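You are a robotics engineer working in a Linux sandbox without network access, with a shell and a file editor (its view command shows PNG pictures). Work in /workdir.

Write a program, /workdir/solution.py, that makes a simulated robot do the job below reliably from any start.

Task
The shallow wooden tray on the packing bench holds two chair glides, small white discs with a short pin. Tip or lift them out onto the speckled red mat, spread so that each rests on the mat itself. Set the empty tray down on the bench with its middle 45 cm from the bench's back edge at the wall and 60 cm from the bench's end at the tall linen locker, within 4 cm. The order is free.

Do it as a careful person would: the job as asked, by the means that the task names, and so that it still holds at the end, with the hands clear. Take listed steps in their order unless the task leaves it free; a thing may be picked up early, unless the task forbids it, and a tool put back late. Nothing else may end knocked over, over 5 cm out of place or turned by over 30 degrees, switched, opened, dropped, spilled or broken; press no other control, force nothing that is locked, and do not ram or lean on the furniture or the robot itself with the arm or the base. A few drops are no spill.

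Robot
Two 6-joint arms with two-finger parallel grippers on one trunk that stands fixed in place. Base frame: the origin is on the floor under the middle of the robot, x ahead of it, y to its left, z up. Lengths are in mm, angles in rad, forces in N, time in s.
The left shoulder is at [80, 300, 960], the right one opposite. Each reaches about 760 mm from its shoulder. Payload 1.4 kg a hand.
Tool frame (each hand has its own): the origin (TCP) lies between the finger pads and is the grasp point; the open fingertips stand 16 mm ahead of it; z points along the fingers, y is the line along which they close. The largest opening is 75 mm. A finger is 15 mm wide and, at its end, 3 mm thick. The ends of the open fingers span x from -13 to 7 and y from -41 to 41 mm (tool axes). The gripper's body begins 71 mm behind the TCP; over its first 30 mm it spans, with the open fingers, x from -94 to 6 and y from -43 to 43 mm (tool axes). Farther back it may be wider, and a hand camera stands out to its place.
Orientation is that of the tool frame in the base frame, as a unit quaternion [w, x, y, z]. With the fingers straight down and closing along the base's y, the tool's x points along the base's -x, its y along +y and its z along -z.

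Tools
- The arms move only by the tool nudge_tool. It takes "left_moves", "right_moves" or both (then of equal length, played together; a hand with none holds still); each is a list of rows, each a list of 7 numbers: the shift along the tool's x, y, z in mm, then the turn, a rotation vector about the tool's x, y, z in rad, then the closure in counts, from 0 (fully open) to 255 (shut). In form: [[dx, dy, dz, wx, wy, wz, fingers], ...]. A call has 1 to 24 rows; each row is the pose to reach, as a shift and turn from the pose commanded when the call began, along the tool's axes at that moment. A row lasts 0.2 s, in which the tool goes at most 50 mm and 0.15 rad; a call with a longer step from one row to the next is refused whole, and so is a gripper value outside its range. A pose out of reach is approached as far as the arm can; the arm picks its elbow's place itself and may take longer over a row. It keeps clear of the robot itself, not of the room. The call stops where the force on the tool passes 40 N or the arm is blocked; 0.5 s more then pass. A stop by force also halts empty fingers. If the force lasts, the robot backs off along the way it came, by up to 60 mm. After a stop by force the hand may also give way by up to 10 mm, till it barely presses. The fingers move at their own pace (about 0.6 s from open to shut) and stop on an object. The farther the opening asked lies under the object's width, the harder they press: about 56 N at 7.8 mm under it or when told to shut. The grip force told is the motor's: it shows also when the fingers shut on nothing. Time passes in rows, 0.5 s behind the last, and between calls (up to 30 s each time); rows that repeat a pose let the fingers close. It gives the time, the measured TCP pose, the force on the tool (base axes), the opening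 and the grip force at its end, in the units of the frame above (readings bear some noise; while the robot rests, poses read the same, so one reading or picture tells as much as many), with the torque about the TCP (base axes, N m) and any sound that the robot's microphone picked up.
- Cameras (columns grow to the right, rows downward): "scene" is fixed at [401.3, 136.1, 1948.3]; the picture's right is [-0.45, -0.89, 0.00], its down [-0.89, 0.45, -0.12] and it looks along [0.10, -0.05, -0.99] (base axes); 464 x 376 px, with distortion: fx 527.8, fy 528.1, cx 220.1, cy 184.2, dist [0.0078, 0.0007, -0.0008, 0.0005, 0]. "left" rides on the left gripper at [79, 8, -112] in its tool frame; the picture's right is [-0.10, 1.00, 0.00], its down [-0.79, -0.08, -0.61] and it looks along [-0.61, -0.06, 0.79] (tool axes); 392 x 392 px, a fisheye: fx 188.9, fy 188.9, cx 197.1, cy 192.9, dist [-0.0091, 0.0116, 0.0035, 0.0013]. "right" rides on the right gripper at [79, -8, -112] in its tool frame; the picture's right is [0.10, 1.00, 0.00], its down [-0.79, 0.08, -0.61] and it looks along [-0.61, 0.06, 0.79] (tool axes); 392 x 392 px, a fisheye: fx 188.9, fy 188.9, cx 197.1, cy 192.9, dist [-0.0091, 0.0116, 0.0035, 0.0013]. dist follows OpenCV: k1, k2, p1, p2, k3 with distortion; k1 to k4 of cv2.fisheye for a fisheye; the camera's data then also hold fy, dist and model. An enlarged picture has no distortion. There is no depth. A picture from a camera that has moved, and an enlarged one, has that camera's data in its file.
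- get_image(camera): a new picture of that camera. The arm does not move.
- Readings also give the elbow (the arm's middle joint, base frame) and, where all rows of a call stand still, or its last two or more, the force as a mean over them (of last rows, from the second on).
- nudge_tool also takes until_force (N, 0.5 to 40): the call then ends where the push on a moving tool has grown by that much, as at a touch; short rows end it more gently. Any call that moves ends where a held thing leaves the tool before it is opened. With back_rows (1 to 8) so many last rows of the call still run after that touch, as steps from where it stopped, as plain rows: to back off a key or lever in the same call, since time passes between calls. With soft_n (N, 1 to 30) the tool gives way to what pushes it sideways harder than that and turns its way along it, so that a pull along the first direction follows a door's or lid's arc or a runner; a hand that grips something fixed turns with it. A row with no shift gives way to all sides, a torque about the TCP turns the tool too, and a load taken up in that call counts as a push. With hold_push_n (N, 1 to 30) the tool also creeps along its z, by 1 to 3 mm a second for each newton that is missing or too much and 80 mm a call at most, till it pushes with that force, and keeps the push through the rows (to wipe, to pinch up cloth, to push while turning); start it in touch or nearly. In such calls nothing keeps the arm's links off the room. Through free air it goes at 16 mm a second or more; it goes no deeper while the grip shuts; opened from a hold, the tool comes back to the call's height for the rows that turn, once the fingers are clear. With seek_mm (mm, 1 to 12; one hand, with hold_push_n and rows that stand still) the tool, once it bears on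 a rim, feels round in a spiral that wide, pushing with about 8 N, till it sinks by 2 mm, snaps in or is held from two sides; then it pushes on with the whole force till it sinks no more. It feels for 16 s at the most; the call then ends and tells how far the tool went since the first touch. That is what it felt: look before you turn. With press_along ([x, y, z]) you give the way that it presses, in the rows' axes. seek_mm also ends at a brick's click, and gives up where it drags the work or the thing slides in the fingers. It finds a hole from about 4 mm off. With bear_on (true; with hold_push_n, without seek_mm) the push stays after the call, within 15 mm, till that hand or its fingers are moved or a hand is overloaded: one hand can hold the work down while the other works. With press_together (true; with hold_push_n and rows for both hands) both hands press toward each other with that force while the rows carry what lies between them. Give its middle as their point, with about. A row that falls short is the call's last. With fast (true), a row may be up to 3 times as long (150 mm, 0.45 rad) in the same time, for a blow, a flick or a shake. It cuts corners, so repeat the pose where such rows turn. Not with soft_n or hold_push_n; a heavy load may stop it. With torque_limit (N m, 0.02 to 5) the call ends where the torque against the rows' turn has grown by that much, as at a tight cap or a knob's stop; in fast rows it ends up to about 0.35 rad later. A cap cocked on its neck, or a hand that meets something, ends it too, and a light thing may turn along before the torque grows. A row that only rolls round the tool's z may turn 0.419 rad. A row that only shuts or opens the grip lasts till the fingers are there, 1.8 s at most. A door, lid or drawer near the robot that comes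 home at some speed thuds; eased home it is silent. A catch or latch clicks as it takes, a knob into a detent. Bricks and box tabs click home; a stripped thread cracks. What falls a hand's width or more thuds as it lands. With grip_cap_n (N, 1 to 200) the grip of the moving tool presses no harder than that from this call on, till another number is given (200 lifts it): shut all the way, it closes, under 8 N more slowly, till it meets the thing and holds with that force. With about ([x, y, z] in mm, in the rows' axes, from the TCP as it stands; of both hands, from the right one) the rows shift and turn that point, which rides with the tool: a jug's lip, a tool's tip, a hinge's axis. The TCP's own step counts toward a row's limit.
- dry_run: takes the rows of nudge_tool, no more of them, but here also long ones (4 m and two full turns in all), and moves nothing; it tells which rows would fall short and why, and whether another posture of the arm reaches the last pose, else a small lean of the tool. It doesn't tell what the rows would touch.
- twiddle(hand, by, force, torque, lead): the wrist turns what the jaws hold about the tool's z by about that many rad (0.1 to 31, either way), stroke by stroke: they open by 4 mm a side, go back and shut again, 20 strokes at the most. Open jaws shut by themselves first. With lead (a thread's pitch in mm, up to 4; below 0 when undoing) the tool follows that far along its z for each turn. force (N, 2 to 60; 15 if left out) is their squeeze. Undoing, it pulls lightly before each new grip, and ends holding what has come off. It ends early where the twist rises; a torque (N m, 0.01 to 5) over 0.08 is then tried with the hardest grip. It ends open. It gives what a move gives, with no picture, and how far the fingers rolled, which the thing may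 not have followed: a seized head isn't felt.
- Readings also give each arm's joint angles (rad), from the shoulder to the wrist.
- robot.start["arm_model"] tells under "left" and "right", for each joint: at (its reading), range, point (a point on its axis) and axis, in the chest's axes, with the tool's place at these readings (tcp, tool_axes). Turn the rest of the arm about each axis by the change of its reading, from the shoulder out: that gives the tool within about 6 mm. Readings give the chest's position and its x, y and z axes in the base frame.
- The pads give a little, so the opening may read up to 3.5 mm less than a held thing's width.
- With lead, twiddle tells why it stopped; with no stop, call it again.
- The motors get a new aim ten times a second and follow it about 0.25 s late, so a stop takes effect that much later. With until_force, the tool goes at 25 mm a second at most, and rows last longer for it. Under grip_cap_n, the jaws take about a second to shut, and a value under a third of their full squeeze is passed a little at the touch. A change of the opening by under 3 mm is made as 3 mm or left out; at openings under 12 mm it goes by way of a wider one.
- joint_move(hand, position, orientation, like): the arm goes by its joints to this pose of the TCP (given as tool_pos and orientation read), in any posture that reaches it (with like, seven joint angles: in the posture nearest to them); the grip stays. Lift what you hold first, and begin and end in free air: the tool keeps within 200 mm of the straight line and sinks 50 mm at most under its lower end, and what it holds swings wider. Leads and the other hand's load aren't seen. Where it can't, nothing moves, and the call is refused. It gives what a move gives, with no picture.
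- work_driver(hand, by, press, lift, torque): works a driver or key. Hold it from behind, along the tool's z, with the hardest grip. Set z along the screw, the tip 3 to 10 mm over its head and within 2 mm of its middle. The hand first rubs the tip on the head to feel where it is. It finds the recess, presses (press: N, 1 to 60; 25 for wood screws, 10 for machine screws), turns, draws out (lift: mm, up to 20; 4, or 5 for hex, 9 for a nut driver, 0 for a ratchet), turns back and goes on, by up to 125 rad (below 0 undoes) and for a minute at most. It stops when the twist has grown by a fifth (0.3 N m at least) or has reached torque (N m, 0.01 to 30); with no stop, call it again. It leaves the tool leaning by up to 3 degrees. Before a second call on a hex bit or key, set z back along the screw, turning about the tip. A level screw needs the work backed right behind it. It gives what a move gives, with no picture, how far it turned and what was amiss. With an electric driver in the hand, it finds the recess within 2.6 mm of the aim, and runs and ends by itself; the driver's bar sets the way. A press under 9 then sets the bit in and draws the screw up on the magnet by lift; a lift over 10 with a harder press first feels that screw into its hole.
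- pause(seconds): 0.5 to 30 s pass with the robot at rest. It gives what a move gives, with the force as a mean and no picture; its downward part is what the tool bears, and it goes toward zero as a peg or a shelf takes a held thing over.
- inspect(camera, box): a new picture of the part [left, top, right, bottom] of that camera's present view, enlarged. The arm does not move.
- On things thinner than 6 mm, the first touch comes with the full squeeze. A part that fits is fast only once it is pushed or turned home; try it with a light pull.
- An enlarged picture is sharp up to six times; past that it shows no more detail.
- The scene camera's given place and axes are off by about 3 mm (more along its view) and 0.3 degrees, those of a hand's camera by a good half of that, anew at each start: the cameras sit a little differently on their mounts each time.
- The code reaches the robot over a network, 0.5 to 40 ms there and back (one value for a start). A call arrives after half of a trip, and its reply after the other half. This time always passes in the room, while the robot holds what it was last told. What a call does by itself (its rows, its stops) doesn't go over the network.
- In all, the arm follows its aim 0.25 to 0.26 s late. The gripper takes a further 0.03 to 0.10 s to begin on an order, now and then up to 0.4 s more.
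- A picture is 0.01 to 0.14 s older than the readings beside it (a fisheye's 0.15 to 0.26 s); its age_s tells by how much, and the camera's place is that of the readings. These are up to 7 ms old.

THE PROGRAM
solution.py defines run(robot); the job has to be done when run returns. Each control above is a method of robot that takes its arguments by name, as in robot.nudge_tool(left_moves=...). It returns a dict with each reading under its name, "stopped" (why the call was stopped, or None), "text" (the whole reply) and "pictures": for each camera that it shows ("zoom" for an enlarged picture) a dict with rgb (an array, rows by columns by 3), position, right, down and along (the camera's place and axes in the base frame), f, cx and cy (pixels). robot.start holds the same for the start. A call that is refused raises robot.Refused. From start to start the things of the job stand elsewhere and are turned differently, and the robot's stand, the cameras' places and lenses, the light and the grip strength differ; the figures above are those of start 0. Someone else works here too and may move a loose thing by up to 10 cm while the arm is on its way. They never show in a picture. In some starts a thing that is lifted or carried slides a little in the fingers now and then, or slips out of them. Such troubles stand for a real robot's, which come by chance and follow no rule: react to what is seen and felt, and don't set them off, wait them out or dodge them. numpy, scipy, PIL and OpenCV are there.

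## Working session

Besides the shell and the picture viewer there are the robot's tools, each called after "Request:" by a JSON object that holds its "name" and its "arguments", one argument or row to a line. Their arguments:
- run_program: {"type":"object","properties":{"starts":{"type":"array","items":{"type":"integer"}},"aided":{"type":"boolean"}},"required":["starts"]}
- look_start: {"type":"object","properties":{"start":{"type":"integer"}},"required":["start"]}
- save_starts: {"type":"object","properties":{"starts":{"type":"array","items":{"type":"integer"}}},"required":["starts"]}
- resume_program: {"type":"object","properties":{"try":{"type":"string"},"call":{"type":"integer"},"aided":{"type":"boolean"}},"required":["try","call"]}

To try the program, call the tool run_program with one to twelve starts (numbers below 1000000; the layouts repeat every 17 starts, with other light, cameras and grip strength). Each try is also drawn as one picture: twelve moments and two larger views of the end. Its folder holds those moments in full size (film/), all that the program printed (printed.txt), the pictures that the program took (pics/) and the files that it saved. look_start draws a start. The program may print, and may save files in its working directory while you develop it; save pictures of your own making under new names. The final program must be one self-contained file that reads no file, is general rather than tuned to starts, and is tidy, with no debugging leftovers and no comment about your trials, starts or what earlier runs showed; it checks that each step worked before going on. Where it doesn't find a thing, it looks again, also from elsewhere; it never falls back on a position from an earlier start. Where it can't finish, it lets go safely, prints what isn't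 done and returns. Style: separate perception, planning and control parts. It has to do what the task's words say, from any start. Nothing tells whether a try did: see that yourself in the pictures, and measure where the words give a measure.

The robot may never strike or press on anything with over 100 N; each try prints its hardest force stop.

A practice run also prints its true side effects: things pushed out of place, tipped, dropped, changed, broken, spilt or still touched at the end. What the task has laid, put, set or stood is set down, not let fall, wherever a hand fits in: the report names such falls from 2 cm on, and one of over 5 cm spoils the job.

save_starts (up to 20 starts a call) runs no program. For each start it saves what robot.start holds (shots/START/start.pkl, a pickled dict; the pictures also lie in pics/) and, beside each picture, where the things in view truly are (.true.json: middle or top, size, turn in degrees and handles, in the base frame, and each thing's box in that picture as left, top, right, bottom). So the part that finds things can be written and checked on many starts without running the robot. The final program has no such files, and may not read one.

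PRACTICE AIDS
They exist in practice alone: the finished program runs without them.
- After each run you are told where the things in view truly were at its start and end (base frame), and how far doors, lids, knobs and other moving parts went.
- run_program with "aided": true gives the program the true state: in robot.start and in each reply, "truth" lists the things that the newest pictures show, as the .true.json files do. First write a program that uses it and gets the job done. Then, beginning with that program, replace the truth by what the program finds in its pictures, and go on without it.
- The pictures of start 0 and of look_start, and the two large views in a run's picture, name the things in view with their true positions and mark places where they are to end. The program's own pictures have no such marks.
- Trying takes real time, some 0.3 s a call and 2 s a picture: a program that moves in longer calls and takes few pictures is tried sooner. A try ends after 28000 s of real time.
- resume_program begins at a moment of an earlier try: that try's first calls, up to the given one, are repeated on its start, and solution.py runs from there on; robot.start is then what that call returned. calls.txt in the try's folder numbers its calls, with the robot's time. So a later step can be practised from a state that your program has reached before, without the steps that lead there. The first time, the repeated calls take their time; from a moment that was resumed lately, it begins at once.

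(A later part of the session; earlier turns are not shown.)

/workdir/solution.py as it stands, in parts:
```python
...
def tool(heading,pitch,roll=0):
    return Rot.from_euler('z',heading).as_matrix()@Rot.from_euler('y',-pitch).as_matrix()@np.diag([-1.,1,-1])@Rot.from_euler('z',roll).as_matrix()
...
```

View /workdir/view/a.png

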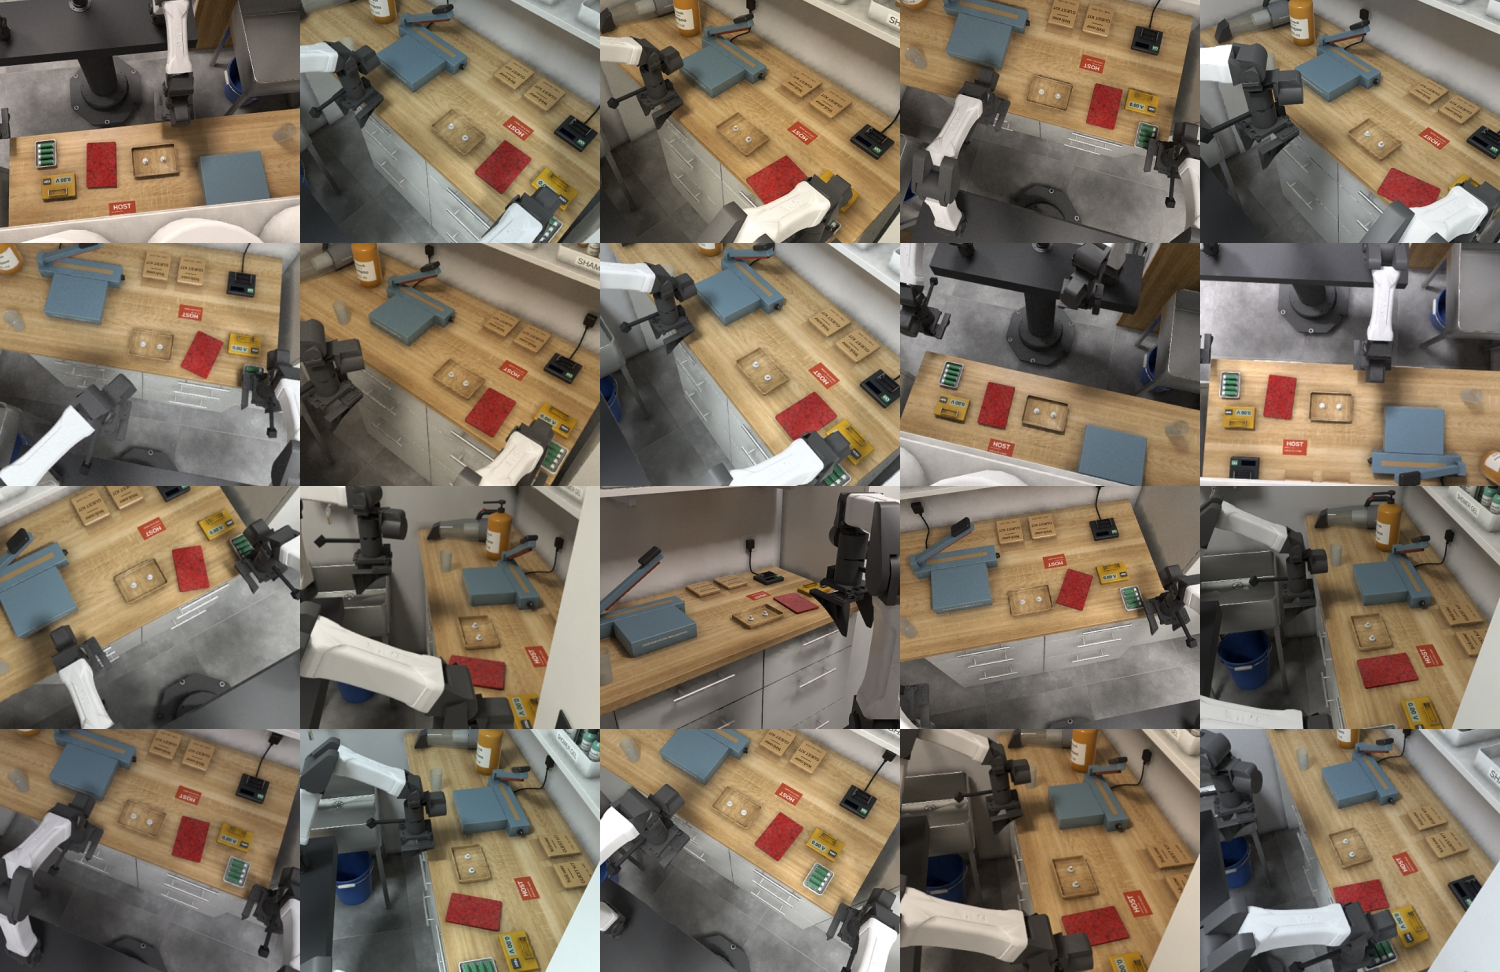

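```bash
mkdir -p /workdir/src; cd /workdir/src; cat > a_head.py <<'EOF'
"""Lift the two chair glides out of the tray onto the red mat, then set the tray at its place.

Lengths are in mm and angles in rad; poses are 4 x 4 matrices in the base frame.
"""
from dataclasses import dataclass

import cv2
import numpy as np
from scipy import ndimage
from scipy.optimize import least_squares
from scipy.spatial.transform import Rotation

# The job: where the tray's middle belongs.
FROM_BACK_EDGE = 450.0
FROM_LOCKER_END = 600.0
GLIDE_COUNT = 2

# Sizes of the things.
MAT_SIZE = np.array([150.0, 100.0])
MAT_HEIGHT = 9.0
TRAY_SIZE = np.array([150.0, 100.0])
TRAY_HEIGHT, TRAY_FLOOR, TRAY_WALL = 18.0, 4.0, 3.0
DISC_RADIUS, DISC_HEIGHT = 10.0, 5.0
PIN_RADIUS, GLIDE_HEIGHT = 4.0, 15.0
GLIDE_FILLET = 1.0

# First guesses for the bench, which the survey refines.
USUAL_BENCH_HEIGHT, USUAL_TOP_THICKNESS = 860.0, 35.0
WORK_AREA = ((380.0, 820.0), (-450.0, 500.0))

HANDS = ("left", "right")
UP = np.array([0.0, 0.0, 1.0])


class Trouble(Exception):
    """A step did not work."""


# ---------------------------------------------------------------------------------------------
# Geometry
# ---------------------------------------------------------------------------------------------

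def make_pose(rotation=None, position=(0.0, 0.0, 0.0)):
    pose = np.eye(4)
    if rotation is not None:
        pose[:3, :3] = rotation
    pose[:3, 3] = position
    return pose


def turn(vector):
    """Rotation matrix of a rotation vector."""
    return cv2.Rodrigues(np.asarray(vector, float))[0]


def turn_between(start, end):
    """Rotation vector, in the axes of start, that leads to end."""
    return Rotation.from_matrix(start[:3, :3].T @ end[:3, :3]).as_rotvec()


def small_pose(values):
    """Pose of a rotation vector followed by a shift."""
    return make_pose(turn(values[:3]), values[3:])


def flat_pose(place, height):
    """Pose of a thing that lies level at place = (x, y, yaw)."""
    return make_pose(turn(place[2] * UP), (place[0], place[1], height))


def transform(pose, points):
    return np.asarray(points, float) @ pose[:3, :3].T + pose[:3, 3]


def shifted(pose, shift):
    return make_pose(pose[:3, :3], pose[:3, 3] + shift)


def unit(vectors):
    return vectors / (np.linalg.norm(vectors, axis=-1, keepdims=True) + 1e-12)


def direction(yaw):
    return np.array([np.cos(yaw), np.sin(yaw), 0.0])


def wrap(angle, period=2 * np.pi):
    return (angle + period / 2) % period - period / 2


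def inset(place, size, point):
    """How far a point lies inside the rectangle at place; negative outside of it."""
    local = (np.asarray(point)[..., :2] - place[:2]) @ turn(place[2] * UP)[:2, :2]
    return (size / 2 - np.abs(local)).min(axis=-1)


def rectangle_points(place, size, height, shares):
    """Points on the four sides of a rectangle, with each one's outward direction."""
    points, outward = [], []
    for axis in (0, 1):
        for sign in (-1.0, 1.0):
            normal, along = sign * np.eye(3)[axis], np.eye(3)[1 - axis]
            points.append(normal * size[axis] / 2 + np.outer(shares, along) * size[1 - axis] / 2)
            outward.append(np.tile(normal, (len(shares), 1)))
    pose = flat_pose(place, height)
    return transform(pose, np.vstack(points)), np.vstack(outward) @ pose[:3, :3].T


def plane_grid(centre, yaw, half_size, step, height):
    """Level grid of points whose first index runs along yaw."""
    axes = [np.arange(-round(half / step), round(half / step) + 1) * step for half in half_size]
    first, second = np.meshgrid(*axes, indexing="ij")
    local = np.stack([first, second, np.zeros_like(first)], axis=-1)
    return transform(flat_pose((centre[0], centre[1], yaw), height), local)

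EOF
cat > b_view.py <<'EOF'

# ---------------------------------------------------------------------------------------------
# Perception: pictures
# ---------------------------------------------------------------------------------------------

def camera_pose(picture):
    axes = np.column_stack([picture["right"], picture["down"], picture["along"]])
    return make_pose(axes, picture["position"])


def white_balance(picture):
    """Channel gains that make the room's grey surfaces grey."""
    colours = picture["rgb"].reshape(-1, 3)[::7].astype(float)
    level = colours.mean(axis=1)
    grey = (level > 50) & (level < 230) & (np.ptp(colours, axis=1) < 0.22 * level)
    if grey.sum() < 200:
        return np.ones(3)
    return 1 / np.median(colours[grey] / level[grey, None], axis=0)


class View:
    """A picture with its camera model and colour maps.

    A hand camera's view also holds the tool's pose as read. Its true pose is that one followed
    by the hand's pose error.
    """

    def __init__(self, camera, picture, gains, mount=None):
        self.camera = camera
        self.model = picture.get("model")
        self.distortion = picture.get("dist")
        self.focal = np.array([picture["f"], picture.get("fy", picture["f"])])
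        self.centre = np.array([picture["cx"], picture["cy"]])
        self.pose = camera_pose(picture)
        self.mount = mount
        self.tool = None if mount is None else self.pose @ np.linalg.inv(mount)

        colour = cv2.GaussianBlur(picture["rgb"].astype(np.float32), (0, 0), 0.7) * gains
        red, green, blue = np.moveaxis(colour.astype(np.float32), 2, 0)
        total = red + green + blue + 15
        self.light = total / 3
        self.warmth = (red - blue) / total
        self.redness = (red - 2 * green + blue) / total
        self.lit = self.light > 0.3 * np.percentile(self.light, 75)
        woody = (self.warmth > 0.09) & (self.warmth < 0.33) & (self.redness < 0.05) & self.lit
        self.wood_warmth = np.median(self.warmth[woody]) if woody.any() else 0.2
        self.wood = woody & (self.warmth > 0.62 * self.wood_warmth)
        self.red = (self.redness > 0.09) & (self.warmth > 0.1)

    @property
    def eye(self):
        return self.pose[:3, 3]

    def correct(self, state):
        """Place a hand camera according to its hand's pose error."""
        if self.mount is not None:
            self.pose = self.tool @ small_pose(state[self.camera]) @ self.mount

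    def project(self, points):
        x, y, z = np.moveaxis((np.asarray(points, float) - self.eye) @ self.pose[:3, :3], -1, 0)
        if self.model == "fisheye":
            radius = np.hypot(x, y) + 1e-9
            angle = np.minimum(np.arctan2(radius, z), 1.6)
            bent = angle * np.polyval([*self.distortion[::-1], 1.0], angle ** 2)
            a, b = x * bent / radius, y * bent / radius
        else:
            a, b = x / np.maximum(z, 1e-3), y / np.maximum(z, 1e-3)
        if self.model == "radial":
            k1, k2, p1, p2, k3 = self.distortion
            square = np.minimum(a * a + b * b, 2.0)
            scale = np.polyval([k3, k2, k1, 1.0], square)
            a, b = (a * scale + 2 * p1 * a * b + p2 * (square + 2 * a * a),
                    b * scale + 2 * p2 * a * b + p1 * (square + 2 * b * b))
        return np.stack([a, b], axis=-1) * self.focal + self.centre

    def ray(self, pixel):
        flat = (np.asarray(pixel, float) - self.centre) / self.focal
        if self.model:
            undistort = cv2.fisheye if self.model == "fisheye" else cv2
            flat = undistort.undistortPoints(flat.reshape(1, 1, 2), np.eye(3),
                                             np.asarray(self.distortion, float)).ravel()
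        return unit(self.pose[:3, :3] @ np.append(flat, 1.0))

    def point_at(self, pixel, height):
        """Where a pixel's ray meets a level plane below the camera, or None."""
        ray = self.ray(pixel)
        return self.eye + ray * (height - self.eye[2]) / ray[2] if ray[2] < -0.05 else None

    def scale(self, point):
        """Pixels for each mm at a point, sideways to the line of sight."""
        sideways = unit(np.cross(point - self.eye, UP) + 1e-6)
        return np.linalg.norm(self.project(point + sideways) - self.project(point))

    def sample(self, image, points):
        """Values of an image at a 2-D array of points in space; 0 outside the picture."""
        return pick(image, self.project(points))


def pick(image, pixels):
    """Values of an image at a 2-D array of pixels; 0 outside of it."""
    pixels = np.clip(pixels, -10, 10000).astype(np.float32)
    return cv2.remap(image.astype(np.float32), pixels[..., 0], pixels[..., 1], cv2.INTER_LINEAR)


def trace_edges(feature, usable, pixels, normals, reach):
    """Find where a feature rises most along each normal. Gives those pixels and which count."""
    offsets = np.arange(-reach - 1.5, reach + 1.6, 0.25)
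    lines = pixels[:, None] + offsets[:, None] * normals[:, None]
    values = pick(feature, lines)
    clear = pick(usable, lines) > 0.99
    rise = np.where(clear[:, 8:] & clear[:, :-8], values[:, 8:] - values[:, :-8], 0.0)
    rise = ndimage.gaussian_filter1d(rise, 2.0, axis=1)
    best = rise.argmax(axis=1)
    found = (rise.max(axis=1) > 0.022) & (best > 0) & (best < rise.shape[1] - 1)
    return pixels + offsets[4 + best, None] * normals, found

EOF
cat > c_survey.py <<'EOF'

# ---------------------------------------------------------------------------------------------
# Perception: bench, mat and hand poses
#
# The state is a dict of arrays: "height" of the bench's top, its "front" edge (distance, yaw,
# thickness), its "back" edge and its "end" at the locker in the bench's axes, the "mat"
# (x, y, yaw), and each hand's pose error (rotation vector and shift in the tool's axes).
# ---------------------------------------------------------------------------------------------

def bench_pose(state):
    return flat_pose((0.0, 0.0, state["front"][1]), state["height"][0])


def box_mean(image, size):
    return cv2.blur(image, (round(size[1]), round(size[0])), borderType=cv2.BORDER_CONSTANT)


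def best_place(score_at, centre, reach, yaws, step):
    """Search places (x, y, yaw) around centre for the best score that score_at gives a grid."""
    best = (-np.inf, None)
    for yaw in yaws:
        grid = plane_grid(centre, yaw, (reach + 95, reach + 70), step, 0.0)
        score = score_at(grid)
        score[np.linalg.norm(grid[..., :2] - centre[:2], axis=-1) > reach] = -np.inf
        index = np.unravel_index(score.argmax(), score.shape)
        if score[index] > best[0]:
            best = (score[index], np.array([*grid[index][:2], yaw]))
    return best


def coarse_to_fine(score_at, centre, reach, step):
    yaws = np.radians(np.arange(-90, 90, 5))
    _, place = best_place(lambda grid: score_at(grid, step), centre, reach, yaws, step)
    yaws = place[2] + np.radians(np.arange(-4, 4.1, 1))
    return best_place(lambda grid: score_at(grid, 1.0), place, 3 * step, yaws, 1.0)


def find_mat(view, height):
    """The place of the mat-sized rectangle that holds the most red and least wood, or None."""
    top = (height + MAT_HEIGHT / 2) * UP
    votes = view.red.astype(np.float32) - view.wood
    area = np.array(WORK_AREA)
    grid = plane_grid(area.mean(axis=1), 0.0, np.ptp(area, axis=1) / 2, 5.0, 0.0)
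    density = box_mean(view.sample(view.red, grid + top), (20, 20))
    rough = grid[np.unravel_index(density.argmax(), density.shape)]

    def score_at(grid, step):
        return box_mean(view.sample(votes, grid + top), MAT_SIZE / step)

    score, place = coarse_to_fine(score_at, rough, 70.0, 3.0)
    return place if score > 0.45 else None


def wood_borders(view, pose, along, across):
    """Along lines across the bench (in the plane of pose), where wood begins and where it ends.

    The lines run in the x direction of pose at the y values given by along.
    """
    x, y = np.meshgrid(across, along)
    points = transform(pose, np.stack([x, y, np.zeros_like(x)], axis=-1))
    wood = ndimage.binary_opening(view.sample(view.wood, points) > 0.5, np.ones((1, 5)))
    labels, count = ndimage.label(wood)
    if count:
        sizes = np.bincount(labels.ravel())[1:]
        wood = np.isin(labels, 1 + np.flatnonzero(sizes > 0.1 * sizes.max()))
    seen = view.sample(view.lit, points) > 0.5
    first, last = wood.argmax(axis=1), len(across) - 1 - wood[:, ::-1].argmax(axis=1)
    lines = np.arange(len(along))
    borders = []
    for index, outside in ((first, first - 4), (last, last + 4)):
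        valid = (wood.any(axis=1) & (outside >= 0) & (outside < len(across))
                 & seen[lines, np.clip(outside, 0, len(across) - 1)])
        borders.append(np.column_stack([across[index], along])[valid])
    return borders


def most_common(values, tolerance):
    """The value that most others lie near, and how many do."""
    if len(values) == 0:
        return 0.0, 0
    near = np.abs(values[:, None] - values) < tolerance
    group = near[near.sum(axis=1).argmax()]
    return np.median(values[group]), group.sum()


def find_front_edge(view, height):
    """The bench's front edge as (distance, yaw, thickness), or None."""
    points, _ = wood_borders(view, make_pose(position=height * UP),
                             np.arange(-500.0, 700.0, 10.0), np.arange(250.0, 900.0, 2.0))
    lines = [(*most_common(points @ direction(yaw)[:2], 5.0), yaw)
             for yaw in np.radians(np.arange(-25, 25.1, 0.5))]
    distance, votes, yaw = max(lines, key=lambda line: line[1])
    if votes < 12:
        return None
    before = max(0.0, distance - view.eye @ direction(yaw))
    lower_edge = before * USUAL_TOP_THICKNESS / (view.eye[2] - height)
    return np.array([distance + lower_edge, yaw, USUAL_TOP_THICKNESS])


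def find_far_edges(views, state):
    """The bench's back edge and its end at the locker, on the right, in the bench's axes."""
    pose, front = bench_pose(state), state["front"][0]
    sideways = pose @ make_pose(turn(np.pi / 2 * UP))
    backs, ends = [], []
    for view in views:
        middle = view.eye[1]
        backs += list(wood_borders(view, pose, np.arange(middle - 450, middle + 300, 8.0),
                                   np.arange(front, front + 900, 3.0))[1][:, 0])
        ends += list(wood_borders(view, sideways, -np.arange(front + 10, front + 450, 8.0),
                                  np.arange(-900.0, 300.0, 3.0))[0][:, 0])
    (back, back_votes), (end, end_votes) = (most_common(np.array(v), 10.0) for v in (backs, ends))
    if min(back_votes, end_votes) < 12:
        return None
    return {"back": np.array([back]), "end": np.array([end])}


def outline(state, eye, behind_front):
    """Points on the outlines of mat and bench as seen from eye: places, inward directions, and
    which belong to the mat. Of a side that faces the eye, the lower edge is the outline."""
    height, (front, _, thickness) = state["height"][0], state["front"]
    mat, outward = rectangle_points(state["mat"], MAT_SIZE, height, np.linspace(-0.75, 0.75, 12))
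    mat[:, 2] += MAT_HEIGHT * (((eye - mat) * outward).sum(axis=1) < 0)

    end = state["end"][0] if "end" in state else -300.0
    along = end + np.linspace(15, 950, 50)
    edges = [(front, along, 0.0 if behind_front else -thickness, (1, 0, 0))]
    if "back" in state:
        back = state["back"][0]
        edges.append((back, end + np.linspace(15, 600, 40), 0.0, (-1, 0, 0)))
        edges.append((np.linspace(front + 15, back - 15, 30), end, 0.0, (0, 1, 0)))
    lines = [np.column_stack(np.broadcast_arrays(*edge[:3])) for edge in edges]
    inward = np.vstack([np.tile(edge[3], (len(line), 1)) for edge, line in zip(edges, lines)])
    pose = bench_pose(state)
    points = np.vstack([mat, transform(pose, np.vstack(lines))])
    inward = np.vstack([-outward, inward @ pose[:3, :3].T])
    return points, inward, np.arange(len(points)) < len(mat)


def match_outline(view, state, reach):
    """Match the outline to a view's colour edges. Gives a function for the misfits in pixels."""
    view.correct(state)
    eye = view.eye.copy()
    behind_front = eye @ direction(state["front"][1]) > state["front"][0]
    points, inward, on_mat = outline(state, eye, behind_front)
    pixels = view.project(points)
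    tangents = view.project(points + np.cross(inward, UP)) - pixels
    normals = unit(tangents[:, ::-1] * (1, -1))
    normals *= np.sign(((view.project(points + inward) - pixels) * normals).sum(axis=1))[:, None]
    edges, found = pixels.copy(), np.zeros(len(points), bool)
    for feature, usable, part in ((view.redness, view.lit | view.red, on_mat),
                                  (view.warmth, view.lit & ~view.red, ~on_mat)):
        edges[part], found[part] = trace_edges(feature, usable, pixels[part], normals[part], reach)

    def misfit(trial):
        view.correct(trial)
        now = view.project(outline(trial, eye, behind_front)[0][found])
        return ((now - edges[found]) * normals[found]).sum(axis=1)

    return misfit


def adjust(views, state, spreads, reaches):
    """Fit the parts of the state named in spreads to the views' edges, in place.

    The spreads tell how far each value may plausibly be off. Gives the number of outline points
    that agree with each view.
    """
    names = list(spreads)
    prior = np.concatenate([state[name] for name in names])
    spread = np.concatenate([spreads[name] for name in names])
    splits = np.cumsum([len(spreads[name]) for name in names])[:-1]

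    def state_at(change):
        return {**state, **dict(zip(names, np.split(prior + change * spread, splits)))}

    change = np.zeros(len(prior))
    for reach in reaches:
        misfits = [match_outline(view, state_at(change), reach) for view in views]
        softness = reach / 4

        def residuals(change):
            trial = state_at(change)
            errors = np.concatenate([misfit(trial) for misfit in misfits])
            robust = np.sign(errors) * softness * np.sqrt(np.log1p((errors / softness) ** 2))
            return np.concatenate([robust / max(0.8, softness / 2), change])

        change = least_squares(residuals, change, max_nfev=5).x
    state.update(state_at(change))
    return [int((np.abs(misfit(state)) < 1.0).sum()) for misfit in misfits]


def aim_hand(view, state):
    """The hand's rough angular error: the turn that puts red and wood where they belong."""
    height = state["height"][0]
    shares = np.linspace(-0.8, 0.8, 5)
    edge = np.column_stack([np.full(30, state["front"][0]), np.linspace(-250, 450, 30),
                            np.zeros(30)])
    edge = transform(bench_pose(state), edge)
    inward = direction(state["front"][1])
    tests = [(view.red, rectangle_points(state["mat"], MAT_SIZE - 20, height + 5, shares)[0], 1),
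             (view.red, rectangle_points(state["mat"], MAT_SIZE + 30, height + 5, shares)[0], -1),
             (view.wood, edge + 5 * inward, 1),
             (view.wood, edge - 12 * inward - state["front"][2] * UP, -1)]
    steps = np.radians(np.arange(-9, 9.1, 1.5))
    turns = np.stack(np.meshgrid(steps, steps, steps), axis=-1).reshape(-1, 3)
    undo = Rotation.from_rotvec(-turns @ view.tool[:3, :3].T).as_matrix()
    view.correct({view.camera: np.zeros(6)})
    score = -3 * (turns ** 2).sum(axis=1)
    pivot = view.tool[:3, 3]
    for mask, points, sign in tests:
        seen_as = np.einsum("tij,pj->tpi", undo, points - pivot) + pivot
        blurred = cv2.GaussianBlur(mask.astype(np.float32), (0, 0), 1.5)
        score += sign * view.sample(blurred, seen_as).mean(axis=1)
    return np.concatenate([turns[score.argmax()], np.zeros(3)])

EOF
cat > ../dev/build.sh <<'EOF'
#!/bin/bash
cd /workdir; cat src/[a-y]_*.py > dev/sol.py
if [ "$1" = final ]; then cp dev/sol.py solution.py; fi
if [ "$1" = debug ]; then cat dev/sol.py src/z_debug.py $2 > solution.py; fi
EOF
chmod +x ../dev/build.sh; ../dev/build.sh; cd ../dev; cat > t_scene.py <<'EOF'
import pickle,json,time,glob
from sol import *
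np.set_printoptions(precision=1,suppress=True,linewidth=200)
for s in list(range(17))+list(range(100,120)):
    d=pickle.load(open(f'../shots/{s}/start.pkl','rb')); p=d['pictures']['scene']
    T={t['name']:t for t in json.load(open(f'../shots/{s}/pics/000_scene.true.json'))['things']}
    t0=time.time(); v=View('scene',p,white_balance(p))
    m=find_mat(v,860); f=find_front_edge(v,860)
    st={'height':np.array([860.]),'front':f,'mat':m}
    tm=T['scouring pad']; b=T['packing bench']['top']
    e=lambda m:np.r_[m[:2]-tm['centre'][:2],np.degrees(wrap(m[2]-np.radians(tm['yaw']),np.pi))]
    if m is None or f is None: print(s,'FAIL',m,f); continue
    n=adjust([v],st,{'front':[20,.05,1],'mat':[10,10,.1]},(4,2))
    print(s,round(v.wood_warmth,2),e(m),e(st['mat']),'front',np.array([f[0]-b[0]+100,np.degrees(f[1]),st['front'][0]-b[0]+100,np.degrees(st['front'][1])]),'slope %.2f'%((b[0]-100-v.eye[0])/(v.eye[2]-860)),n,round(time.time()-t0,2))
EOF
python3 t_scene.py
```

```text
0 0.16 [-0.3  1.6 -0. ] [-0.5  1.7  0.2] front [ 1.6 -0.5  0.1 -0.2] slope 0.06 [76] 0.1
1 0.15 [-2.  1.  0.] [-0.9  0.9 -0.1] front [ 0.9  0.  -0.1  0.1] slope 0.20 [79] 0.1
2 0.16 [8.3 0.4 1. ] [ 7.7 -2.4  1. ] front [ 9.2 -1.  10.4 -0. ] slope 0.37 [64] 0.1
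3 0.15 [-1.8 -2.3  0. ] [-1.5 -2.2  0.6] front [-0.1  0.5 -2.   0.6] slope -0.07 [77] 0.1
4 0.15 [-3.8 -5.5  0. ] [-4.  -5.3  0.4] front [-1.1 -1.  -1.9 -0. ] slope 0.29 [51] 0.09
5 0.16 [5. 5. 0.] [4.8 4.3 0. ] front [ 6.7 -1.   6.5 -0.2] slope 0.21 [69] 0.09
6 0.16 [2. 5. 0.] [ 2.6  5.7 -0.1] front [ 3.5 -0.5  3.6 -0.1] slope 0.17 [68] 0.1
7 0.16 [ 0.9 11.1  0. ] [ 0.7 11.7  0.1] front [2.4 0.  1.2 0. ] slope 0.13 [71] 0.1
8 0.15 [1.5 0.4 0. ] [ 0.4 -3.6 -0.3] front [ 4.7 -1.5  5.  -0.5] slope 0.37 [61] 0.11
9 0.16 [ 1.4 10.   0. ] [ 2.6  8.1 -0. ] front [ 8.  -0.5  6.4  0.2] slope 0.57 [55] 0.1
10 0.16 [-2.   4.7  1. ] [-1.3  3.6  0.1] front [ 0.8 -0.5 -0.5 -0.3] slope 0.15 [44] 0.1
11 0.14 [ 2.3 -9.6  0. ] [  1.4 -10.3   0.5] front [ 3.9 -0.5  1.7  0.2] slope -0.40 [82] 0.1
12 0.16 [-0.  -8.1  0. ] [-0.2 -8.   0.2] front [ 1.5 -0.5  0.9 -0.1] slope 0.25 [84] 0.1
13 0.15 [1.2 1.1 0. ] [2.7 1.9 0.6] front [ 3.3 -0.5  3.9  0. ] slope 0.20 [69] 0.1
14 0.15 [-0.8 -0.5  0. ] [-1.7 -0.9 -0.7] front [ 0.   0.  -2.1  0.1] slope -0.18 [77] 0.1
15 0.16 [-3.2  7.5  1. ] [-4.3  8.3  0.7] front [-6.  -0.5 -6.8  0.2] slope 0.04 [54] 0.1
16 0.15 [-4.7 -0.1  0. ] [-4.9  1.2  0.3] front [-2.5  0.5 -6.7 -0.1] slope -0.14 [68] 0.1
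100 0.16 [-3.   5.9  1. ] [-3.   5.8  1.3] front [-0.1  0.5 -5.   0.2] slope -0.27 [72] 0.1
101 0.15 [ 5.1 -0.2  0. ] [ 5.8 -0.4  0.3] front [ 8.  -0.5  7.4  0.3] slope 0.35 [57] 0.11
102 0.16 [-5.2  3.3 -0. ] [-5.6  2.9 -3.8] front [-2.4 -1.  -1.6  0.1] slope 0.43 [54] 0.11
103 0.16 [ 5. -3.  0.] [ 5.5 -2.8 -0.4] front [ 7.4 -0.5  7.1  0. ] slope 0.17 [73] 0.1
104 0.15 [1.9 3.7 1. ] [-2.   1.6  0.6] front [ 3.1 -1.   4.7  0.1] slope 0.54 [53] 0.1
105 0.16 [ 2.3 -1.9  0. ] [ 3.3 -2.1  0.4] front [6.8 0.  4.7 0.1] slope 0.25 [82] 0.1
106 0.16 [4.2 4.  1. ] [4.6 4.5 0.5] front [ 8.2 -0.5  8.   0. ] slope 0.50 [56] 0.1
107 0.15 [ 4.  6. -1.] [4.4 4.5 1.4] front [ 6.9 -1.   7.2 -0. ] slope 0.30 [57] 0.1
108 0.16 [8. 3. 0.] [7.3 2.8 0.2] front [10.2  0.5  6.   0.3] slope -0.27 [80] 0.1
109 0.15 [-5.2 -1.   0. ] [-5.8 -1.2  1.5] front [-4.   0.  -5.4 -0.1] slope -0.06 [69] 0.1
110 0.16 [-3.1  3.6  0. ] [-1.9  3.6  0.7] front [ 1.2  0.  -1.6  0.2] slope 0.15 [66] 0.1
111 0.16 [-0.1 -2.4 -2. ] [-2.4 -8.2 -0.6] front [-3.9 -1.   0.5 -0.2] slope 0.11 [56] 0.1
112 0.15 [ 3.4  1.1 -1. ] [ 4.8 -1.3 -0. ] front [13.7  0.5  9.5  0.1] slope 1.28 [68] 0.1
113 0.16 [ 0.9  0.  -1. ] [ 1.7 -0.6 -0.6] front [ 6.1 -0.5  5.  -0.4] slope 0.33 [81] 0.1
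114 0.16 [-3. -3.  0.] [-2.4 -1.8 -0.1] front [-1.4 -0.5 -2.  -0.2] slope 0.12 [61] 0.1
115 0.16 [7.2 0.4 0. ] [7.5 0.2 1. ] front [11.1  0.   8.8  0.2] slope 0.26 [74] 0.1
116 0.15 [-6.8  4.6  0. ] [-6.1  5.5 -0.2] front [-5.7 -0.5 -5.7  0.2] slope 0.10 [59] 0.1
117 0.16 [-2.2 -2.3  0. ] [-0.8 -2.3  0.4] front [2.6 0.  1.1 0. ] slope 0.25 [78] 0.1
118 0.17 [ 2.   3.9 -1. ] [-0.9  2.1  0.7] front [ 1.4 -0.5  0.5 -0.5] slope 0.12 [46] 0.1
119 0.16 [ 3.8  4.2 -1. ] [0.9 0.3 0. ] front [ 5.6 -0.5  5.1 -0.3] slope 0.17 [62] 0.1
```

```bash
cd /workdir && ls -la . src dev runs && cat dev/build.sh && cat src/a_head.py src/b_view.py
```

```text
.:
total 44
drwxr-xr-x  9 agent agent 4096 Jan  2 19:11 .
drwxr-xr-x 22 root  root  4096 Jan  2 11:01 ..
drwxr-xr-x  2 agent agent 4096 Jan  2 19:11 dev
drwxr-xr-x  2 agent agent 4096 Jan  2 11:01 pics
drwxr-xr-x 14 agent agent 4096 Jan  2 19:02 runs
drwxr-xr-x 39 agent agent 4096 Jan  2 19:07 shots
-rw-r--r--  1 agent agent 3170 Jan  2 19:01 solution.py
drwxr-xr-x  2 agent agent 4096 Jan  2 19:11 src
drwxr-xr-x  3 agent agent 4096 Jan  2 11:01 start0
drwxr-xr-x  2 agent agent 4096 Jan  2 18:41 view

dev:
total 56
drwxr-xr-x 2 agent agent  4096 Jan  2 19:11 .
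drwxr-xr-x 9 agent agent  4096 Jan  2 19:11 ..
-rwxr-xr-x 1 agent agent   190 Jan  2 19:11 build.sh
-rw-r--r-- 1 agent agent  3897 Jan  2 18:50 calib_study.py
-rw-r--r-- 1 agent agent  2087 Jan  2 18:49 cam.py
-rw-r--r-- 1 agent agent  1764 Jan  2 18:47 head.py
-rw-r--r-- 1 agent agent  1210 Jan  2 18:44 kin.py
-rw-r--r-- 1 agent agent   568 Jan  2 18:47 montage.py
-rw-r--r-- 1 agent agent 19302 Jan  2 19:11 sol.py
-rw-r--r-- 1 agent agent   998 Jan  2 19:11 t_scene.py

runs:
total 56
drwxr-xr-x 14 agent agent 4096 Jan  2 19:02 .
drwxr-xr-x  9 agent agent 4096 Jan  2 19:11 ..
drwxr-xr-x  3 agent agent 4096 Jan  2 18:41 002_start9
drwxr-xr-x  4 agent agent 4096 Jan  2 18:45 003_start9
drwxr-xr-x  4 agent agent 4096 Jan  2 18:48 004_start10
drwxr-xr-x  4 agent agent 4096 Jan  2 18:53 005_start10
drwxr-xr-x  4 agent agent 4096 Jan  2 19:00 006_start11
drwxr-xr-x  4 agent agent 4096 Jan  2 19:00 006_start4
drwxr-xr-x  4 agent agent 4096 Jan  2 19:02 007_start17
drwxr-xr-x  4 agent agent 4096 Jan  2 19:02 007_start19
drwxr-xr-x  4 agent agent 4096 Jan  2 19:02 007_start24
drwxr-xr-x  4 agent agent 4096 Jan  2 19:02 007_start27
drwxr-xr-x  4 agent agent 4096 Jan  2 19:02 007_start28
drwxr-xr-x  4 agent agent 4096 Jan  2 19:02 007_start31

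src:
total 32
drwxr-xr-x 2 agent agent  4096 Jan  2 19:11 .
drwxr-xr-x 9 agent agent  4096 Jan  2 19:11 ..
-rw-r--r-- 1 agent agent  3685 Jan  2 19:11 a_head.py
-rw-r--r-- 1 agent agent  5349 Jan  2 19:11 b_view.py
-rw-r--r-- 1 agent agent 10268 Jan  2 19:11 c_survey.py
#!/bin/bash
cd /workdir; cat src/[a-y]_*.py > dev/sol.py
if [ "$1" = final ]; then cp dev/sol.py solution.py; fi
if [ "$1" = debug ]; then cat dev/sol.py src/z_debug.py $2 > solution.py; fi
"""Lift the two chair glides out of the tray onto the red mat, then set the tray at its place.

Lengths are in mm and angles in rad; poses are 4 x 4 matrices in the base frame.
"""
from dataclasses import dataclass

import cv2
import numpy as np
from scipy import ndimage
from scipy.optimize import least_squares
from scipy.spatial.transform import Rotation

# The job: where the tray's middle belongs.
FROM_BACK_EDGE = 450.0
FROM_LOCKER_END = 600.0
GLIDE_COUNT = 2

# Sizes of the things.
MAT_SIZE = np.array([150.0, 100.0])
MAT_HEIGHT = 9.0
TRAY_SIZE = np.array([150.0, 100.0])
TRAY_HEIGHT, TRAY_FLOOR, TRAY_WALL = 18.0, 4.0, 3.0
DISC_RADIUS, DISC_HEIGHT = 10.0, 5.0
PIN_RADIUS, GLIDE_HEIGHT = 4.0, 15.0
GLIDE_FILLET = 1.0

# First guesses for the bench, which the survey refines.
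USUAL_BENCH_HEIGHT, USUAL_TOP_THICKNESS = 860.0, 35.0
WORK_AREA = ((380.0, 820.0), (-450.0, 500.0))

HANDS = ("left", "right")
UP = np.array([0.0, 0.0, 1.0])


class Trouble(Exception):
    """A step did not work."""


# ---------------------------------------------------------------------------------------------
# Geometry
# ---------------------------------------------------------------------------------------------

def make_pose(rotation=None, position=(0.0, 0.0, 0.0)):
    pose = np.eye(4)
    if rotation is not None:
        pose[:3, :3] = rotation
    pose[:3, 3] = position
    return pose


def turn(vector):
    """Rotation matrix of a rotation vector."""
    return cv2.Rodrigues(np.asarray(vector, float))[0]


def turn_between(start, end):
    """Rotation vector, in the axes of start, that leads to end."""
    return Rotation.from_matrix(start[:3, :3].T @ end[:3, :3]).as_rotvec()


def small_pose(values):
    """Pose of a rotation vector followed by a shift."""
    return make_pose(turn(values[:3]), values[3:])


def flat_pose(place, height):
    """Pose of a thing that lies level at place = (x, y, yaw)."""
    return make_pose(turn(place[2] * UP), (place[0], place[1], height))


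def transform(pose, points):
    return np.asarray(points, float) @ pose[:3, :3].T + pose[:3, 3]


def shifted(pose, shift):
    return make_pose(pose[:3, :3], pose[:3, 3] + shift)


def unit(vectors):
    return vectors / (np.linalg.norm(vectors, axis=-1, keepdims=True) + 1e-12)


def direction(yaw):
    return np.array([np.cos(yaw), np.sin(yaw), 0.0])


def wrap(angle, period=2 * np.pi):
    return (angle + period / 2) % period - period / 2


def inset(place, size, point):
    """How far a point lies inside the rectangle at place; negative outside of it."""
    local = (np.asarray(point)[..., :2] - place[:2]) @ turn(place[2] * UP)[:2, :2]
    return (size / 2 - np.abs(local)).min(axis=-1)


def rectangle_points(place, size, height, shares):
    """Points on the four sides of a rectangle, with each one's outward direction."""
    points, outward = [], []
    for axis in (0, 1):
        for sign in (-1.0, 1.0):
            normal, along = sign * np.eye(3)[axis], np.eye(3)[1 - axis]
            points.append(normal * size[axis] / 2 + np.outer(shares, along) * size[1 - axis] / 2)
            outward.append(np.tile(normal, (len(shares), 1)))
    pose = flat_pose(place, height)
    return transform(pose, np.vstack(points)), np.vstack(outward) @ pose[:3, :3].T


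def plane_grid(centre, yaw, half_size, step, height):
    """Level grid of points whose first index runs along yaw."""
    axes = [np.arange(-round(half / step), round(half / step) + 1) * step for half in half_size]
    first, second = np.meshgrid(*axes, indexing="ij")
    local = np.stack([first, second, np.zeros_like(first)], axis=-1)
    return transform(flat_pose((centre[0], centre[1], yaw), height), local)


# ---------------------------------------------------------------------------------------------
# Perception: pictures
# ---------------------------------------------------------------------------------------------

def camera_pose(picture):
    axes = np.column_stack([picture["right"], picture["down"], picture["along"]])
    return make_pose(axes, picture["position"])


def white_balance(picture):
    """Channel gains that make the room's grey surfaces grey."""
    colours = picture["rgb"].reshape(-1, 3)[::7].astype(float)
    level = colours.mean(axis=1)
    grey = (level > 50) & (level < 230) & (np.ptp(colours, axis=1) < 0.22 * level)
    if grey.sum() < 200:
        return np.ones(3)
    return 1 / np.median(colours[grey] / level[grey, None], axis=0)


class View:
    """A picture with its camera model and colour maps.

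    A hand camera's view also holds the tool's pose as read. Its true pose is that one followed
    by the hand's pose error.
    """

    def __init__(self, camera, picture, gains, mount=None):
        self.camera = camera
        self.model = picture.get("model")
        self.distortion = picture.get("dist")
        self.focal = np.array([picture["f"], picture.get("fy", picture["f"])])
        self.centre = np.array([picture["cx"], picture["cy"]])
        self.pose = camera_pose(picture)
        self.mount = mount
        self.tool = None if mount is None else self.pose @ np.linalg.inv(mount)

        colour = cv2.GaussianBlur(picture["rgb"].astype(np.float32), (0, 0), 0.7) * gains
        red, green, blue = np.moveaxis(colour.astype(np.float32), 2, 0)
        total = red + green + blue + 15
        self.light = total / 3
        self.warmth = (red - blue) / total
        self.redness = (red - 2 * green + blue) / total
        self.lit = self.light > 0.3 * np.percentile(self.light, 75)
        woody = (self.warmth > 0.09) & (self.warmth < 0.33) & (self.redness < 0.05) & self.lit
        self.wood_warmth = np.median(self.warmth[woody]) if woody.any() else 0.2
        self.wood = woody & (self.warmth > 0.62 * self.wood_warmth)
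        self.red = (self.redness > 0.09) & (self.warmth > 0.1)

    @property
    def eye(self):
        return self.pose[:3, 3]

    def correct(self, state):
        """Place a hand camera according to its hand's pose error."""
        if self.mount is not None:
            self.pose = self.tool @ small_pose(state[self.camera]) @ self.mount

    def project(self, points):
        x, y, z = np.moveaxis((np.asarray(points, float) - self.eye) @ self.pose[:3, :3], -1, 0)
        if self.model == "fisheye":
            radius = np.hypot(x, y) + 1e-9
            angle = np.minimum(np.arctan2(radius, z), 1.6)
            bent = angle * np.polyval([*self.distortion[::-1], 1.0], angle ** 2)
            a, b = x * bent / radius, y * bent / radius
        else:
            a, b = x / np.maximum(z, 1e-3), y / np.maximum(z, 1e-3)
        if self.model == "radial":
            k1, k2, p1, p2, k3 = self.distortion
            square = np.minimum(a * a + b * b, 2.0)
            scale = np.polyval([k3, k2, k1, 1.0], square)
            a, b = (a * scale + 2 * p1 * a * b + p2 * (square + 2 * a * a),
                    b * scale + 2 * p2 * a * b + p1 * (square + 2 * b * b))
        return np.stack([a, b], axis=-1) * self.focal + self.centre

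    def ray(self, pixel):
        flat = (np.asarray(pixel, float) - self.centre) / self.focal
        if self.model:
            undistort = cv2.fisheye if self.model == "fisheye" else cv2
            flat = undistort.undistortPoints(flat.reshape(1, 1, 2), np.eye(3),
                                             np.asarray(self.distortion, float)).ravel()
        return unit(self.pose[:3, :3] @ np.append(flat, 1.0))

    def point_at(self, pixel, height):
        """Where a pixel's ray meets a level plane below the camera, or None."""
        ray = self.ray(pixel)
        return self.eye + ray * (height - self.eye[2]) / ray[2] if ray[2] < -0.05 else None

    def scale(self, point):
        """Pixels for each mm at a point, sideways to the line of sight."""
        sideways = unit(np.cross(point - self.eye, UP) + 1e-6)
        return np.linalg.norm(self.project(point + sideways) - self.project(point))

    def sample(self, image, points):
        """Values of an image at a 2-D array of points in space; 0 outside the picture."""
        return pick(image, self.project(points))


def pick(image, pixels):
    """Values of an image at a 2-D array of pixels; 0 outside of it."""
    pixels = np.clip(pixels, -10, 10000).astype(np.float32)
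    return cv2.remap(image.astype(np.float32), pixels[..., 0], pixels[..., 1], cv2.INTER_LINEAR)


def trace_edges(feature, usable, pixels, normals, reach):
    """Find where a feature rises most along each normal. Gives those pixels and which count."""
    offsets = np.arange(-reach - 1.5, reach + 1.6, 0.25)
    lines = pixels[:, None] + offsets[:, None] * normals[:, None]
    values = pick(feature, lines)
    clear = pick(usable, lines) > 0.99
    rise = np.where(clear[:, 8:] & clear[:, :-8], values[:, 8:] - values[:, :-8], 0.0)
    rise = ndimage.gaussian_filter1d(rise, 2.0, axis=1)
    best = rise.argmax(axis=1)
    found = (rise.max(axis=1) > 0.022) & (best > 0) & (best < rise.shape[1] - 1)
    return pixels + offsets[4 + best, None] * normals, found
```

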